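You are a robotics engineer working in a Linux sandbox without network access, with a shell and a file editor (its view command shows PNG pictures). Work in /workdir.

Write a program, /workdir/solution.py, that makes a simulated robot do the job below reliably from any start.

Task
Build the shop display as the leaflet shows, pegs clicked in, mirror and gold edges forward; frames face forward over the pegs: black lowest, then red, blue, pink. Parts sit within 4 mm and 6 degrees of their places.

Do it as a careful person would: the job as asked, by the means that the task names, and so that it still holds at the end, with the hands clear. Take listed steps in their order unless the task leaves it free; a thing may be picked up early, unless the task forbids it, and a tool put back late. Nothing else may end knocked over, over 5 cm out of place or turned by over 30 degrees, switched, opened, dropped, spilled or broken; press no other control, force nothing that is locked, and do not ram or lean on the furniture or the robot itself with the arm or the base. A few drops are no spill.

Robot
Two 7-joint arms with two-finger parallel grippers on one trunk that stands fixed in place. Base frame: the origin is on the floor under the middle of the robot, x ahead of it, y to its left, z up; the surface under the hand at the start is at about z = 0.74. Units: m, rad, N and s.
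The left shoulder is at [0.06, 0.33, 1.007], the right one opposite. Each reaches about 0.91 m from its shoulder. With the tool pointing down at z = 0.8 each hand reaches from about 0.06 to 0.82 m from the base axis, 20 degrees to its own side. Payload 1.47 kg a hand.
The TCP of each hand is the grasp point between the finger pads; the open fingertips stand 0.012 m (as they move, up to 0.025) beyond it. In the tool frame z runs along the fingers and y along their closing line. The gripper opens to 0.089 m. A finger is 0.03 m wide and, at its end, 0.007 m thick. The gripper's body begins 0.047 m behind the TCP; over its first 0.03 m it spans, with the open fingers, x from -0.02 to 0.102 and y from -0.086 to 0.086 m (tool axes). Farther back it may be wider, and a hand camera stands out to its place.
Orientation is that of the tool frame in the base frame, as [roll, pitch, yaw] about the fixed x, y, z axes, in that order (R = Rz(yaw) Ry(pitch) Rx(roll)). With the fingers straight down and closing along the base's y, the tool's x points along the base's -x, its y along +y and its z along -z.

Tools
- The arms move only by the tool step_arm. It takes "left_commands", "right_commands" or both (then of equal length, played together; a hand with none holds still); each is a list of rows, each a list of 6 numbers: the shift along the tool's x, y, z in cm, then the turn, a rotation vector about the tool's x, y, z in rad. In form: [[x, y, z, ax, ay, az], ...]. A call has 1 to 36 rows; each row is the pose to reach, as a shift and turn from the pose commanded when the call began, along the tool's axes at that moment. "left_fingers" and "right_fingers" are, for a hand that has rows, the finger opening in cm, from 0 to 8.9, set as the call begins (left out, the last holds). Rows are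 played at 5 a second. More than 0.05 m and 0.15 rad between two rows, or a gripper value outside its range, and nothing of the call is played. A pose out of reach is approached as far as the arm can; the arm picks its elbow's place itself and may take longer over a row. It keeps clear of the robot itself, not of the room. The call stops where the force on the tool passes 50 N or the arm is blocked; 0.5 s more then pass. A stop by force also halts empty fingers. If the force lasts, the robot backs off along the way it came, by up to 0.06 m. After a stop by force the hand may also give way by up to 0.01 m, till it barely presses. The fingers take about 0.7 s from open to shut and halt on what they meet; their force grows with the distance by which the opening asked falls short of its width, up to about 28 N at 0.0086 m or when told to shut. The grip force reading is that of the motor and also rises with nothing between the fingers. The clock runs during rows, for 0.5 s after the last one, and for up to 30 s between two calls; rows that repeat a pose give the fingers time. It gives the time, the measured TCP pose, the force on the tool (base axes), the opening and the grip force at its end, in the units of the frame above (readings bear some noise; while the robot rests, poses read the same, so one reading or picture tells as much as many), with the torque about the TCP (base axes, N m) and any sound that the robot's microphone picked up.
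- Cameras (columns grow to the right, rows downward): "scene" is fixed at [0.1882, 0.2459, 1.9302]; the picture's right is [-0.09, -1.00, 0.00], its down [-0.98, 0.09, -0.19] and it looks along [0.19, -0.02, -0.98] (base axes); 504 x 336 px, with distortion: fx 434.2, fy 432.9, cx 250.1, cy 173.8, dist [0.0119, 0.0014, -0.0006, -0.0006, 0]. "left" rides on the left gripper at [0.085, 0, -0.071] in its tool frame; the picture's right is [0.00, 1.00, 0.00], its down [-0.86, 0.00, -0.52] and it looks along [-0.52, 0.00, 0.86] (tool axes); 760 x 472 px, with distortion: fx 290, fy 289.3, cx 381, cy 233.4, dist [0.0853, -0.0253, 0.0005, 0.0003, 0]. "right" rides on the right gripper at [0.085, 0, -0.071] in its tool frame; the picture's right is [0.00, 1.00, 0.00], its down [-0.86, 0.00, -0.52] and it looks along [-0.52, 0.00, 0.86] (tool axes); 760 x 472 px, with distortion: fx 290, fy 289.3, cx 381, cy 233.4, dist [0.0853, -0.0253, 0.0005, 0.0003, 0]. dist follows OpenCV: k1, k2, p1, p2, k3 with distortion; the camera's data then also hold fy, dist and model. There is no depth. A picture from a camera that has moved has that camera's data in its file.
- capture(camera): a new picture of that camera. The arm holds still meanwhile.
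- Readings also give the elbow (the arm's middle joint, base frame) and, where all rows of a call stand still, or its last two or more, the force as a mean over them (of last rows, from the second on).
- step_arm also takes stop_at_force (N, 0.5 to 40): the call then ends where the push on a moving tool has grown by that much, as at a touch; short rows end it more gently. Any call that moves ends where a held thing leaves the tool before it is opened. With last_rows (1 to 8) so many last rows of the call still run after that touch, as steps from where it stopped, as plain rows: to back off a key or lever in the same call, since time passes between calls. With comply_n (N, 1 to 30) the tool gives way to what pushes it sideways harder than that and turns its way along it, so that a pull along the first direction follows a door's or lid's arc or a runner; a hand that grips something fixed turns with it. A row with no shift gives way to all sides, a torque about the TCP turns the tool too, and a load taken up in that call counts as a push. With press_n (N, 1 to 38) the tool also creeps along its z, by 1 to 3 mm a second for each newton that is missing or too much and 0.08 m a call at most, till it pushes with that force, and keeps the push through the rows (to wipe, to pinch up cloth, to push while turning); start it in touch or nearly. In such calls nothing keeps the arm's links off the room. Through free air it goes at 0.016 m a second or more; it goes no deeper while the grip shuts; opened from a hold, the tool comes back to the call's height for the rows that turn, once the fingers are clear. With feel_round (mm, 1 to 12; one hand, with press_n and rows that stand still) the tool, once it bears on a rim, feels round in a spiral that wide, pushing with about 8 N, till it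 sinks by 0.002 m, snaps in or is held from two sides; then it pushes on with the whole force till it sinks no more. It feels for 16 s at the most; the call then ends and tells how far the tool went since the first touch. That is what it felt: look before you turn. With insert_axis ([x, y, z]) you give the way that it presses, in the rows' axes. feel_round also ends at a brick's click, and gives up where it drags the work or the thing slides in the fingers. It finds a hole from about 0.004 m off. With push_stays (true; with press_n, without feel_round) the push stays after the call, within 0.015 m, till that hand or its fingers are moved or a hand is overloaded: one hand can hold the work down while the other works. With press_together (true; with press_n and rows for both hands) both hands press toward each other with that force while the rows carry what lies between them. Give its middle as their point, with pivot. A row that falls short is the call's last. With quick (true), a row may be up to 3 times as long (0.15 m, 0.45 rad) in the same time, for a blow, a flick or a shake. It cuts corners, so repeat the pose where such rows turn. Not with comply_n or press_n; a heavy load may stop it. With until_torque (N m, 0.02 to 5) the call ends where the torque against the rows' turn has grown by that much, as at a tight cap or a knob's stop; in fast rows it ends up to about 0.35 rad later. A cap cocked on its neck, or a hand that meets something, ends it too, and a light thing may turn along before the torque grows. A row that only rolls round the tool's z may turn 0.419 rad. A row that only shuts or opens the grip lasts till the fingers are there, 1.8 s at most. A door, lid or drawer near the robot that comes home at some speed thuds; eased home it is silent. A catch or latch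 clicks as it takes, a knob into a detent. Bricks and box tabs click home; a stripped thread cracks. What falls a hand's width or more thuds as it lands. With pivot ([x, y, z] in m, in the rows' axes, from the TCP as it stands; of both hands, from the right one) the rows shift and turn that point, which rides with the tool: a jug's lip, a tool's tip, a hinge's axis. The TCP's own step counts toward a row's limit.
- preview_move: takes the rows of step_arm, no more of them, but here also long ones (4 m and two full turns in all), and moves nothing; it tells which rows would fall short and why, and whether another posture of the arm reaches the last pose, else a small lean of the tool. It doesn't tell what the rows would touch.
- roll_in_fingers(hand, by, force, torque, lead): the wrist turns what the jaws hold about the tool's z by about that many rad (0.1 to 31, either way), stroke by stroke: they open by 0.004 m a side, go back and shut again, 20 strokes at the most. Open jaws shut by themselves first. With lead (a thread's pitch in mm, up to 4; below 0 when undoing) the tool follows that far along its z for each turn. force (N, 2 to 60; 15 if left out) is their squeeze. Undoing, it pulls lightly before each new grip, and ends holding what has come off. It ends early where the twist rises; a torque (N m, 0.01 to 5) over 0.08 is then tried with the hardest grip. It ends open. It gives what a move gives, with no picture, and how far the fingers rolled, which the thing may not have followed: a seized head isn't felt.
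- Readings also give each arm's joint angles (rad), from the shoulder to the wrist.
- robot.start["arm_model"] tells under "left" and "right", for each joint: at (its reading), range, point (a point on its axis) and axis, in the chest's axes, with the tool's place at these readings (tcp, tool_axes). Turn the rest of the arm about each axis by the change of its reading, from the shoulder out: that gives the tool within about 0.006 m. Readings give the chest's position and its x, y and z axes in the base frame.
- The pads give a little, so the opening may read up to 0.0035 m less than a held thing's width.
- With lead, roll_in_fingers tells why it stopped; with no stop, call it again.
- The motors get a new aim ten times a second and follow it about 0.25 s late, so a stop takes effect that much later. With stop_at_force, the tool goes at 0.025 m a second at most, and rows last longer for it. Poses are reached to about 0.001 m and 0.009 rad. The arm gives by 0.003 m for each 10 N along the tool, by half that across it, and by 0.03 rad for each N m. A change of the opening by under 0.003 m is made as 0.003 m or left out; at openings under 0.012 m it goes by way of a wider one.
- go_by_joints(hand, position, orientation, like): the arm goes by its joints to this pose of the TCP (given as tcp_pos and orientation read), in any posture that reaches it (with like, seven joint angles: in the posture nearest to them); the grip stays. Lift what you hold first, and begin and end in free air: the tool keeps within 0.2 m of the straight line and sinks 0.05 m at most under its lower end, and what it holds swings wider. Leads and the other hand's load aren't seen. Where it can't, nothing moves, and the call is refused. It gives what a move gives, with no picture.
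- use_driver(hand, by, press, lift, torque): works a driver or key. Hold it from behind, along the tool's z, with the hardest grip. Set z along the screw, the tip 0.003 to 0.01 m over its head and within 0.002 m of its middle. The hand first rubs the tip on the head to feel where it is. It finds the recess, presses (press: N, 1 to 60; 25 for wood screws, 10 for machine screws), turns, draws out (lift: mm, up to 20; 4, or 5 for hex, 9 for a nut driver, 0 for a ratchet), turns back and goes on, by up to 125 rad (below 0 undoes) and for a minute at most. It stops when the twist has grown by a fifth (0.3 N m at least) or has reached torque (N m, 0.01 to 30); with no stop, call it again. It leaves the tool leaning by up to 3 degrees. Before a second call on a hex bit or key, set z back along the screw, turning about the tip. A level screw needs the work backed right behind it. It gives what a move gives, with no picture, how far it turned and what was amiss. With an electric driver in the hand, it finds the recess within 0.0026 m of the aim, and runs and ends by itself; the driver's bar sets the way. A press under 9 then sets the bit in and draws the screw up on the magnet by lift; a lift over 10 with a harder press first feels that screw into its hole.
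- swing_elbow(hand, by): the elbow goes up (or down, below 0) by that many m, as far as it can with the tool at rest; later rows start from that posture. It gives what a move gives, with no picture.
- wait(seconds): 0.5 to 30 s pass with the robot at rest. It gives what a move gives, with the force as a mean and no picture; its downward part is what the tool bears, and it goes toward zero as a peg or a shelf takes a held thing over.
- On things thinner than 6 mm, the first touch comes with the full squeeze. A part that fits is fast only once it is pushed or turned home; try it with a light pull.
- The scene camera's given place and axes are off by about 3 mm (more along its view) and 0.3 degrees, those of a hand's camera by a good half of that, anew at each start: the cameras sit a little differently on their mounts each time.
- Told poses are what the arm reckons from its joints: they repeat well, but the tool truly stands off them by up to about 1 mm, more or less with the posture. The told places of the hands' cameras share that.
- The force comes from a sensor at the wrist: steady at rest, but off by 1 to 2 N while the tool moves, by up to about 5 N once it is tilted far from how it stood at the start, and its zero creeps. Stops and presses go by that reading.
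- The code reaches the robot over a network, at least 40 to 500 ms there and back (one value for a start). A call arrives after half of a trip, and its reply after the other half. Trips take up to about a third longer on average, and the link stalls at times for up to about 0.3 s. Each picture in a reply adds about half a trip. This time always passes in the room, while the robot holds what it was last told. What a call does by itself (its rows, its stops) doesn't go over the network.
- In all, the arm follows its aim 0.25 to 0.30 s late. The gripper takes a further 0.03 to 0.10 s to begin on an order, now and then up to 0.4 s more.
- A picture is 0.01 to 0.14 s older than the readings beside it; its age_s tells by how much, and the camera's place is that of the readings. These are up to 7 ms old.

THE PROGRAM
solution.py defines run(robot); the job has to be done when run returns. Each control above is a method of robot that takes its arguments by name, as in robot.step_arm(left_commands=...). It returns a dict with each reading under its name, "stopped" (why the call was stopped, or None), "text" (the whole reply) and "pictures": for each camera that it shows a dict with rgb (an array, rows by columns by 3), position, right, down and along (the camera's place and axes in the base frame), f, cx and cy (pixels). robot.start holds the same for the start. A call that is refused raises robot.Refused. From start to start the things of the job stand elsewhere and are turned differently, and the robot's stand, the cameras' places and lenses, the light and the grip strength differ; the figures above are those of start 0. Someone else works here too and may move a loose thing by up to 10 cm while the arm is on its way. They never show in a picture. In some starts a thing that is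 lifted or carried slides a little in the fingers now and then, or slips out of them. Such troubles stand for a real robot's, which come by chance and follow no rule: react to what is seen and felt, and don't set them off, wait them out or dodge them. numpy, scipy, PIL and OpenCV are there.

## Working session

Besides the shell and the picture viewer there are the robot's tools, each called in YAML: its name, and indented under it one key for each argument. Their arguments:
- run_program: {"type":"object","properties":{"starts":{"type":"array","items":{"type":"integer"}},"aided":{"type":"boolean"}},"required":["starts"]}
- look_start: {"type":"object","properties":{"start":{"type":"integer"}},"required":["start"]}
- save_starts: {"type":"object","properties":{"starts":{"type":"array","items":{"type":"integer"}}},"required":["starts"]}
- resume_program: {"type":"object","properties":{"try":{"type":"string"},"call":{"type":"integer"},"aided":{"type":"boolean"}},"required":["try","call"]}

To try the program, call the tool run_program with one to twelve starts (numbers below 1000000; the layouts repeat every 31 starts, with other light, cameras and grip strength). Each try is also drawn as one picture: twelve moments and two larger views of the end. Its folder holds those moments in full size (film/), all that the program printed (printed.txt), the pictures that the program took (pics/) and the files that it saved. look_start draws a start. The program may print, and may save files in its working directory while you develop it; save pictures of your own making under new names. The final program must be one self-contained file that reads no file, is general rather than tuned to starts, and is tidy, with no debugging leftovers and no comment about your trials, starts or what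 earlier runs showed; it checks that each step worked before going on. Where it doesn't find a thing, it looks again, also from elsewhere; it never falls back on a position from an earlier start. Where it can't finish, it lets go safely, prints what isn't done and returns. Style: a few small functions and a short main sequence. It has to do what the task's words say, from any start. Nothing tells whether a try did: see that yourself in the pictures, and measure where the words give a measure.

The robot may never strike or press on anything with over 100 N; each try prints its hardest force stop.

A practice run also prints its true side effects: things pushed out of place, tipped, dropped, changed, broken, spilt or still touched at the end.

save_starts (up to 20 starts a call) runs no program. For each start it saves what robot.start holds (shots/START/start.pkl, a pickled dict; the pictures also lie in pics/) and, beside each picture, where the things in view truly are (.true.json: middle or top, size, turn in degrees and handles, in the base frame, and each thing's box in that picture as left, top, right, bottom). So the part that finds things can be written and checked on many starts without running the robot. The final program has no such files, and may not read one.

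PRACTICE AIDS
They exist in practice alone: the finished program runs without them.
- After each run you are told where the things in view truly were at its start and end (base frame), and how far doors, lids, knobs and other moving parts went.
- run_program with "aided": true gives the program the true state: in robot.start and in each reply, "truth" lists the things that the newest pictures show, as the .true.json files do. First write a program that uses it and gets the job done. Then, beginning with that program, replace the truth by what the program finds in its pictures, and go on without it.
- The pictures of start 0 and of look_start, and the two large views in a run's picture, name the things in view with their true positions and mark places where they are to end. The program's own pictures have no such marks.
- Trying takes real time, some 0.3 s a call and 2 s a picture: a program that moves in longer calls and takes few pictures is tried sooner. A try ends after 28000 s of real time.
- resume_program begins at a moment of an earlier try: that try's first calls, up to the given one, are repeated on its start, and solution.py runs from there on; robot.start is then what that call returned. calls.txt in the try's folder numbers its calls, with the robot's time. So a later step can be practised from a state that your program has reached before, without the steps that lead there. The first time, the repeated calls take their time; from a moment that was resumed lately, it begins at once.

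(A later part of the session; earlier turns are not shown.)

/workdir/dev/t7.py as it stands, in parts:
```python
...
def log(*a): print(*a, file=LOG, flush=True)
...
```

View /workdir/view/a.png

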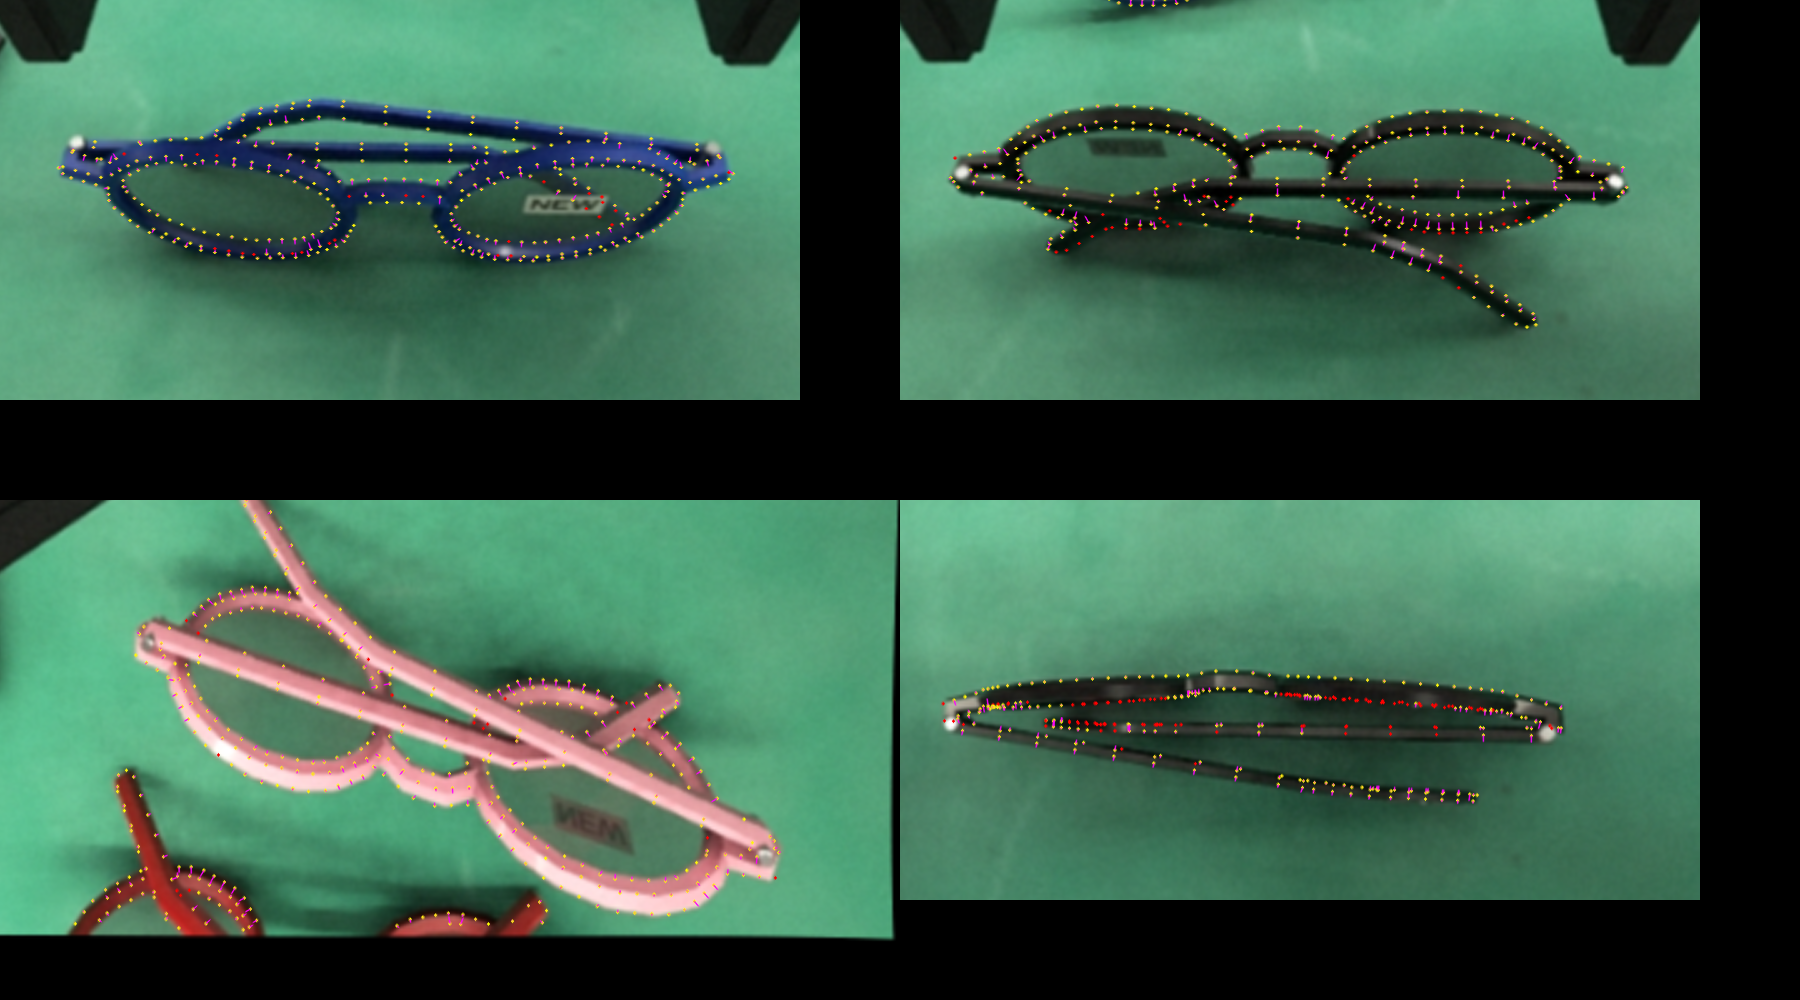

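```bash
cd /workdir && sed -n 20,50p runs/010_start0/log.txt | cut -c1-200; cat > /tmp/r.py <<'EOF'
import re,glob,numpy as np
np.set_printoptions(precision=2,suppress=True)
A=[]
for f in glob.glob('/workdir/runs/01[01]_start*/log.txt'):
    prev=None
    for l in open(f):
        m=re.match(r'(\w*) (left|right) t=\S+ err \[(.*?)\] rot \[(.*?)\] F .* (\[.*\])$',l)
        if not m:
            if not l.startswith(('look','S ')): prev=None
            continue
        e=np.array((m[3]+' '+m[4]).split(),float)
        if m[5]!='[]' or abs(e[:3]).max()>3: prev=None; continue
        if prev is not None and m[1] in('at',) or (prev is not None and m[1]=='3cm'): A.append((prev,e))
        prev=e
A=np.array(A); print(len(A),'mean',A[:,1].mean(0),'sd',A[:,1].std(0),'sd diff',(A[:,1]-A[:,0]).std(0),'mean diff',(A[:,1]-A[:,0]).mean(0))
EOF
python3 /tmp/r.py; grep -h -A7 "^slide" runs/010_start1[23]/log.txt | cut -c1-150 | head -40
```

```text
grip left 0 0.0127 28.2 [ 0.8 -0.3  0. ] []
grip right 0.03 0.0296 0.1 [ 1.4 -0.6  0.2] []
 left t=40.4 err [0.5 0.2 0.7] rot [-2. -3.  1.] F [ 0.1 -0.2 -0.2] w 0.0127 []
look left [0.4205 0.0426 1.0931] [([0.421, 0.023, 1.075], -92.0, 46), ([0.344, 0.31, 0.746], -173.0, 90)]
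jump [-0.0004  0.0004  0.0004] left [ 0.56 -0.14 -1.14  1.86 -0.13  1.34 -2.48] [0.] []
 left t=48.1 err [-0.1  0.4  0.2] rot [-1. -1.  3.] F [ 0.3  0.1 -0.3] w 0.0127 []
 left t=49.1 err [-0.3  0.3 -0.2] rot [-0. -1.  3.] F [0.2 0.  0. ] w 0.0127 []
look left [0.4283 0.6109 0.7997] [([0.429, 0.611, 0.773], 52.0, 1), ([0.344, 0.31, 0.746], -173.0, 90), ([0.344, 0.178, 0.746], 53.0, 90)]
down left t=51.6 err [1.1 0.6 8.8] rot [-1. -1.  3.] F [0.2 0.2 0.4] w 0.0127 ['stopped in row 9 (left hand): the force on the tool changed by as much as was asked; the c']
look left [0.4297 0.6112 0.7908] [([0.43, 0.612, 0.764], 52.0, 1), ([0.344, 0.31, 0.746], -173.0, 90), ([0.344, 0.178, 0.746], 53.0, 90)]
feel {'press_n': 15} 1.7 [ 1.9  1.3 32.8] [-2.9 -3.  15.1] []
feel {'press_n': 15} 1.7 [ 2.2  1.6 32.8] [-2.5 -2.5 14.9] []
look left [0.4308 0.6122 0.7898] [([0.431, 0.612, 0.764], 53.0, 3), ([0.344, 0.31, 0.746], -173.0, 90), ([0.344, 0.178, 0.746], 53.0, 90)]
feel {'press_n': 25} 1.7 [ 2.1  2.3 27.5] [-2.8 -1.4 18.8] ['heard: snap']
feel {'press_n': 25} 1.6 [ 2.5  2.3 25.1] [-5.1 -3.3 27. ] []
look left [0.4311 0.6129 0.7821] [([0.431, 0.612, 0.763], 54.0, 0), ([0.344, 0.31, 0.746], -173.0, 90), ([0.344, 0.178, 0.746], 53.0, 90)]
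feel {'press_n': 38} 1.7 [ 2.7  2.4 25.1] [-8.5 -6.6 38.6] []
feel {'press_n': 38} 1.7 [ 2.7  2.5 25.1] [-8.5 -6.8 38.7] []
look left [0.4313 0.6131 0.7821] [([0.431, 0.613, 0.763], 54.0, 0), ([0.344, 0.31, 0.746], -173.0, 90), ([0.344, 0.178, 0.746], 53.0, 90)]
pull left t=63.0 err [ 0.2  0.  -2. ] rot [ 3. -1.  1.] F [-7.2 -4.9 34. ] w 0.0127 []
look left [0.4315 0.6131 0.7821] [([0.431, 0.613, 0.763], 54.0, 0), ([0.344, 0.31, 0.746], -173.0, 90), ([0.344, 0.178, 0.746], 53.0, 90)]
grip left 0.025 0.0247 0.1 [ 0.   0.1 -0.3] []
 left t=66.2 err [ -3.1  -2.1 -17.9] rot [ 2.  6. -7.] F [-0.1  0.3 -0.3] w 0.0247 []
grip left 0 0.0127 27.3 [ 0.1  0.  -0.1] []
look left [0.4257 0.6084 0.7892] [([0.428, 0.614, 0.763], 53.0, 0), ([0.344, 0.31, 0.746], -173.0, 90), ([0.344, 0.178, 0.746], 53.0, 90)]
press left t=69.6 err [-0.9 -0.6 -9.6] rot [-1. -1. -4.] F [-4.3 -3.7 18.2] w 0.0127 []
press left t=70.6 err [-0.8 -0.5 -7.9] rot [ 1. -4. -4.] F [-3.4 -2.8 19.9] w 0.0127 []
press left t=71.7 err [-0.7 -0.1 -7.6] rot [ 1. -4. -4.] F [-3.  -2.5 20.2] w 0.0127 []
press left t=72.7 err [-0.6  0.2 -8.1] rot [ 3. -5. -4.] F [-3.1 -1.1 19. ] w 0.0127 []
press left t=73.7 err [-0.6  0.1 -7. ] rot [ 2. -3. -4.] F [-4.  -1.7 21.4] w 0.0127 []
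press left t=74.7 err [-0.5  0.1 -5. ] rot [ 1. -2. -4.] F [-5.6 -3.3 26.9] w 0.0127 []
14 mean [ 0.1   0.08 -0.12  0.57  0.36  0.29] sd [0.34 0.47 0.29 1.29 1.72 2.19] sd diff [0.32 0.49 0.49 0.62 1.51 1.12] mean diff [ 0.01 -0.01 -0.19  0.43  0.   -0.43]
```

```bash
cd /workdir; ls -la . src dev; cat src/a_geometry.py
```

```text
.:
total 80
drwxr-xr-x  9 agent agent  4096 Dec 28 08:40 .
drwxr-xr-x 22 root  root   4096 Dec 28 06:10 ..
-rw-r--r--  1 agent agent   312 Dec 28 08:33 data.py
drwxr-xr-x  2 agent agent  4096 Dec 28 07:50 dev
-rw-r--r--  1 agent agent  2946 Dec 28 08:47 dv.py
-rw-r--r--  1 agent agent  1024 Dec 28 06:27 geo.py
-rw-r--r--  1 agent agent   640 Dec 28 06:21 mont.py
-rw-r--r--  1 agent agent  1668 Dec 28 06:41 ortho.py
drwxr-xr-x  2 agent agent  4096 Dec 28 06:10 pics
drwxr-xr-x 46 agent agent  4096 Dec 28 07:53 runs
drwxr-xr-x 33 agent agent  4096 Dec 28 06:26 shots
-rw-r--r--  1 agent agent 10778 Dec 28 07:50 solution.py
drwxr-xr-x  2 agent agent  4096 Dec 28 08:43 src
drwxr-xr-x  3 agent agent  4096 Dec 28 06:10 start0
-rw-r--r--  1 agent agent   274 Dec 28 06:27 truth.py
drwxr-xr-x  2 agent agent  4096 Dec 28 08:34 view

dev:
total 68
drwxr-xr-x 2 agent agent  4096 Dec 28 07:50 .
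drwxr-xr-x 9 agent agent  4096 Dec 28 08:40 ..
-rw-r--r-- 1 agent agent  3020 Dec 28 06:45 kin.py
-rw-r--r-- 1 agent agent  2503 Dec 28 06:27 lib0.py
-rw-r--r-- 1 agent agent  2757 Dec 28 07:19 lib1.py
-rw-r--r-- 1 agent agent   520 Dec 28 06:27 t1.py
-rw-r--r-- 1 agent agent  1236 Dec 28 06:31 t2.py
-rw-r--r-- 1 agent agent  1308 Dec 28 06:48 t3.py
-rw-r--r-- 1 agent agent   902 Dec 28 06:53 t4.py
-rw-r--r-- 1 agent agent  9682 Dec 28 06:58 t5.py
-rw-r--r-- 1 agent agent 11235 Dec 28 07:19 t6.py
-rw-r--r-- 1 agent agent  5001 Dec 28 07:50 t7.py

src:
total 36
drwxr-xr-x 2 agent agent  4096 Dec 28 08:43 .
drwxr-xr-x 9 agent agent  4096 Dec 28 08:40 ..
-rw-r--r-- 1 agent agent  9870 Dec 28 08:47 a_geometry.py
-rw-r--r-- 1 agent agent 15991 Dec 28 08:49 b_vision.py
"""Builds the shop display of the leaflet from the parts on the bench.

Every part, rack and gripper is a set of painted boxes. The same boxes serve to find a part in the
pictures, to measure its pose, and to keep the arms clear. Poses are 4 x 4 matrices; shapes are in mm.
"""
import itertools
import math
from dataclasses import dataclass, field, replace

import cv2
import numpy as np
from scipy.spatial.transform import Rotation

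MM = 0.001
TABLE = 0.74
X, Y, Z = np.eye(3)
RANDOM = np.random.default_rng(0)


# ---------------------------------------------------------------- poses and boxes

def pose(at=(0, 0, 0), turn=(0, 0, 0)):
    at, turn = np.broadcast_arrays(np.array(at, float), np.array(turn, float))
    result = np.zeros(at.shape[:-1] + (4, 4))
    result[..., :3, :3] = Rotation.from_rotvec(turn.reshape(-1, 3).copy()).as_matrix().reshape(at.shape + (3,))
    result[..., :3, 3], result[..., 3, 3] = at, 1
    return result


def pose_of(x, y, z, at):
    result = np.eye(4)
    result[:3] = np.transpose([x, y, z, at])
    return result


def turn_about(point, turn):
    return pose(point) @ pose(turn=turn) @ pose(-np.asarray(point))


def turn_of(poses):
    return Rotation.from_matrix(poses[..., :3, :3]).as_rotvec()


def place(poses, points):
    """Points of a body in the outer frame, for one pose or many."""
    if np.ndim(points) == 1:
        return poses[..., :3, :3] @ points + poses[..., :3, 3]
    return points @ poses[..., :3, :3].swapaxes(-1, -2) + poses[..., None, :3, 3]


def length(vectors):
    return np.linalg.norm(vectors, axis=-1)


def unit(vectors):
    return vectors / (length(vectors)[..., None] + 1e-12)


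inverse = np.linalg.inv
BOX = np.dtype([('pose', float, (4, 4)), ('half', float, 3), ('paint', 'U8')])
SIGNS = np.array(list(itertools.product((-1, 1), repeat=3)))


def box(paint, *spans):
    """A box from its spans along x, y and z; a single number stands for a span about zero."""
    ends = np.array([span if np.ndim(span) else (-span, span) for span in spans]) * MM
    return np.array([(pose(ends.mean(1)), np.ptp(ends, axis=1) / 2, paint)], BOX)


def wire(paint, points, deep, wide):
    """Bars from point to point, so deep along y and so wide across."""
    bars = []
    for a, b in zip(np.array(points[:-1]), np.array(points[1:])):
        along = unit(b - a)
        across = unit(np.cross(along, Y))
        bars.append((pose_of(along, np.cross(across, along), across, (a + b) / 2 * MM),
                     np.array([length(b - a), deep, wide]) / 2 * MM, paint))
    return np.array(bars, BOX)


def cylinder(paint, radius, span, sides=8):
    half = math.pi / sides
    slab = box(paint, radius * math.cos(half), radius * math.sin(half), span)
    return moved(slab, pose(turn=np.outer(np.arange(sides // 2) * 2 * half, Z))).ravel()


def moved(boxes, poses):
    result = np.broadcast_to(boxes, poses.shape[:-2] + boxes.shape[-1:]).copy()
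    result['pose'] = poses[..., None, :, :] @ boxes['pose']
    return result


def joined(groups):
    return np.concatenate([np.zeros(0, BOX), *groups])


def corners(boxes):
    return place(boxes['pose'], SIGNS * boxes['half'][..., None, :])


def cast(origin, rays, boxes):
    """For each ray: how far along it the first box is met, which box that is, and its normal there."""
    axes, half = boxes['pose'][:, :3, :3], boxes['half'].T[..., None].astype('f4')
    start = np.einsum('mi,mij->jm', origin - boxes['pose'][:, :3, 3], axes)[..., None].astype('f4')
    ways = (axes.transpose(2, 0, 1) @ rays.T + 1e-9).astype('f4')
    middle, spread = -start / ways, half / np.abs(ways)
    enters, leaves = middle - spread, (middle + spread).min(0)
    enter = enters.max(0)
    enter[(enter > leaves) | (enter < 0)] = np.inf
    first, each = enter.argmin(0), np.arange(len(rays))
    normals = axes[first, :, enters[:, first, each].argmax(0)]
    return enter[first, each], first, -normals * np.sign((normals * rays).sum(1))[:, None]


def clearance(bodies, obstacles, enough=0.03):
    """For each row of boxes, its gap to the obstacles (below zero where they overlap)."""
    centres, axes = obstacles['pose'][:, :3, 3], obstacles['pose'][:, :3, :3]
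    points = bodies['pose'][..., :3, 3]
    local = points.reshape(-1, 3) @ axes - np.einsum('mi,mij->mj', centres, axes)[:, None]
    rough = (np.abs(local) - obstacles['half'][:, None]).max(2) - length(bodies['half']).ravel()
    other, own = np.nonzero(rough < enough)
    gaps = np.full(bodies.size, enough)
    for chunk in range(0, len(own), 20000):
        pairs = slice(chunk, chunk + 20000)
        a, b = bodies.ravel()[own[pairs]], obstacles[other[pairs]]
        u, v = a['pose'][:, :3, :3], b['pose'][:, :3, :3]
        rows_u, rows_v = u.swapaxes(1, 2), v.swapaxes(1, 2)
        lines = np.concatenate([rows_u, rows_v, unit(np.cross(rows_u[:, :, None], rows_v[:, None]).reshape(-1, 9, 3))], 1)
        apart = np.abs(lines @ (a['pose'][:, :3, 3:] - b['pose'][:, :3, 3:]))
        apart -= np.abs(lines @ u) @ a['half'][..., None] + np.abs(lines @ v) @ b['half'][..., None]
        np.minimum.at(gaps, own[pairs], np.where(length(lines) > 0.5, apart[..., 0], -1).max(1))
    return gaps.reshape(bodies.shape).min(-1)


class Shape:
    """Boxes, with points along their edges that the pictures are compared with."""

    def __init__(self, *groups):
        self.boxes = joined(groups)
        self.corners = corners(self.boxes).reshape(-1, 3)
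        self.centre = (self.corners.min(0) + self.corners.max(0)) / 2
        self.size = length(np.ptp(self.corners, axis=0))
        edges = []
        for frame, half, paint in self.boxes:
            for axis in np.flatnonzero(half > 1.9 * MM):
                count = math.ceil(math.sqrt(half[axis] / self.size * 250))
                along = np.outer((np.arange(count) + 0.5) / count * 2 - 1, frame[:3, axis] * half[axis])
                for signs in SIGNS[SIGNS[:, axis] > 0] * (np.arange(3) != axis):
                    inward = -frame[:3, :3] @ (signs * np.minimum(half, self.size / 30))
                    edges += [(point, frame[:3, axis], frame[:3, :3] @ signs, inward, paint)
                              for point in place(frame, signs * half) + along]
        edges = np.array(edges, [(name, float, 3) for name in ('at', 'along', 'out', 'in')] + [('paint', 'U8')])
        local = place(inverse(self.boxes['pose']), edges['at'] + 0.2 * MM * edges['out'])
        self.edges = RANDOM.permutation(edges[~(np.abs(local) < self.boxes['half'][:, None]).all(2).any(0)])


# ---------------------------------------------------------------- the parts
# Axes as in the finished display: x to the viewer's right, y to the back, z up, from the middle of the foot.

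def side_panel():
    treads = [box('navy', 2.5, (50 * k - 111, 50 * k - 61), (0, 34 + 28 * k)) for k in range(4)]
    tabs = [box('navy', 2.5, (50 * k - 96, 50 * k - 76), (34 + 28 * k, 39 + 28 * k)) for k in range(4)]
    prongs = [box('navy', 2.5, span, (126, 150)) for span in ((89, 97.5), (102.5, 111))]
    return Shape(*treads, *tabs, box('navy', 2.5, (89, 111), (0, 126)), *prongs)


def spectacles(paint):
    angles = np.linspace(0, 2 * math.pi, 13)
    rim = np.c_[34.5 + 24.7 * np.cos(angles), -1.4 + 1.9 * np.cos(angles), 23.3 + 21.5 * np.sin(angles)]
    fronts = [wire(paint, points * [side, 1, 1], 4, 3.6) for side in (-1, 1)
              for points in (rim, np.array([(0, -4.2, 35), (11, -3.3, 31)]), np.array([(56, 0.4, 37), (68, 2, 37)]))]
    inner = [(-65, 5, 37), (15, 5.9, 36), (28, 5.9, 28), (48, 5.9, 2)]
    outer = [(65, 5, 37), (-15, 18, 36), (-28, 19.8, 28), (-52, 22.5, 2)]
    return Shape(*fronts, wire(paint, inner, 2.6, 4.5), wire(paint, outer, 2.6, 4.5))


PLINTH = Shape(box('wood', 98, 128, (0, 20)), box('shade', 50.3, (-118.3, -113.7), (20, 20.1)),
               *(box('shade', (x - 2.8, x + 2.8), (-102.3, 120.3), (20, 20.1)) for x in (-78, 78)))
PANEL = side_panel()
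SHELF = Shape(box('white', 90, (-22.5, 24), (0, 5)), box('gold', 90, (-24, -22.5), (0, 5)),
              box('shade', 2.7, (-13.7, -8.3), (-0.1, 5.1)),
              *(box('shade', (x - 2.9, x + 2.9), 10.4, (-0.1, 5.1)) for x in (-78, 78)))
PEG = Shape(cylinder('gold', 3.1, (0, 5)), cylinder('gold', 6.7, (5, 17.5)), cylinder('gold', 5.5, (17, 21)))
MIRROR = Shape(box('white', 90, 2, (0, 100)), box('white', 30, 2, (100, 112)), box('glass', 71, (-2.1, -2), (16, 94)))
HEADER = Shape(box('teal', 75, 6, (0, 40)))
PLATE = Shape(box('red', 50, 2, (0, 34)))
FRAMES = {paint: spectacles(paint) for paint in ('black', 'red', 'blue', 'pink')}

RAILS = Shape(*(box('grey', (x - 6, x + 6), 150, (0, 12)) for x in (-50, 50)))
PANEL_RACK = Shape(box('grey', 37, 120, (0, 17)))
MIRROR_RACK = Shape(box('grey', (-200, 100), (-87, 13), (0, 17)))
DISH = Shape(box('purple', 28, 28, (0, 15)))
LEAFLET = Shape(moved(box('white', 212, (0, 4), (0, 300)), pose(turn=-0.496 * X)))
CARTON = Shape(box('card', 80, 55, (0, 90)))


def tip_of(opening):
    """How far the fingertips stand beyond the TCP."""
    return -0.0305 + math.sqrt(0.055 ** 2 - (opening / 2 - 0.009) ** 2)


def fingers(opening):
    tip, pad = tip_of(opening) / MM, opening / 2 / MM
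    return joined(box('black', 14.8, sorted((side * pad, side * (pad + thick))), span)
                  for side in (-1, 1) for thick, span in ((7.5, (tip - 17.5, tip)), (8.5, (tip - 38, tip - 17.5))))


def gripper(opening):
    """Fingers, knuckles, body and camera in the tool frame."""
    tip, pad = tip_of(opening) / MM, opening / 2 / MM
    links = [box('black', 15, sorted((side * pad, side * out)), span) for side in (-1, 1)
             for out, span in ((pad + 20, (tip - 52, tip - 38)), (59 + 0.65 * pad, (-95, tip - 52)))]
    return joined([fingers(opening), *links, box('white', (-22, 28), 52, (-95, -47)), box('white', 38, 45, (-160, -95)),
                   box('black', (28, 105), 17, (-110, -58))])
```

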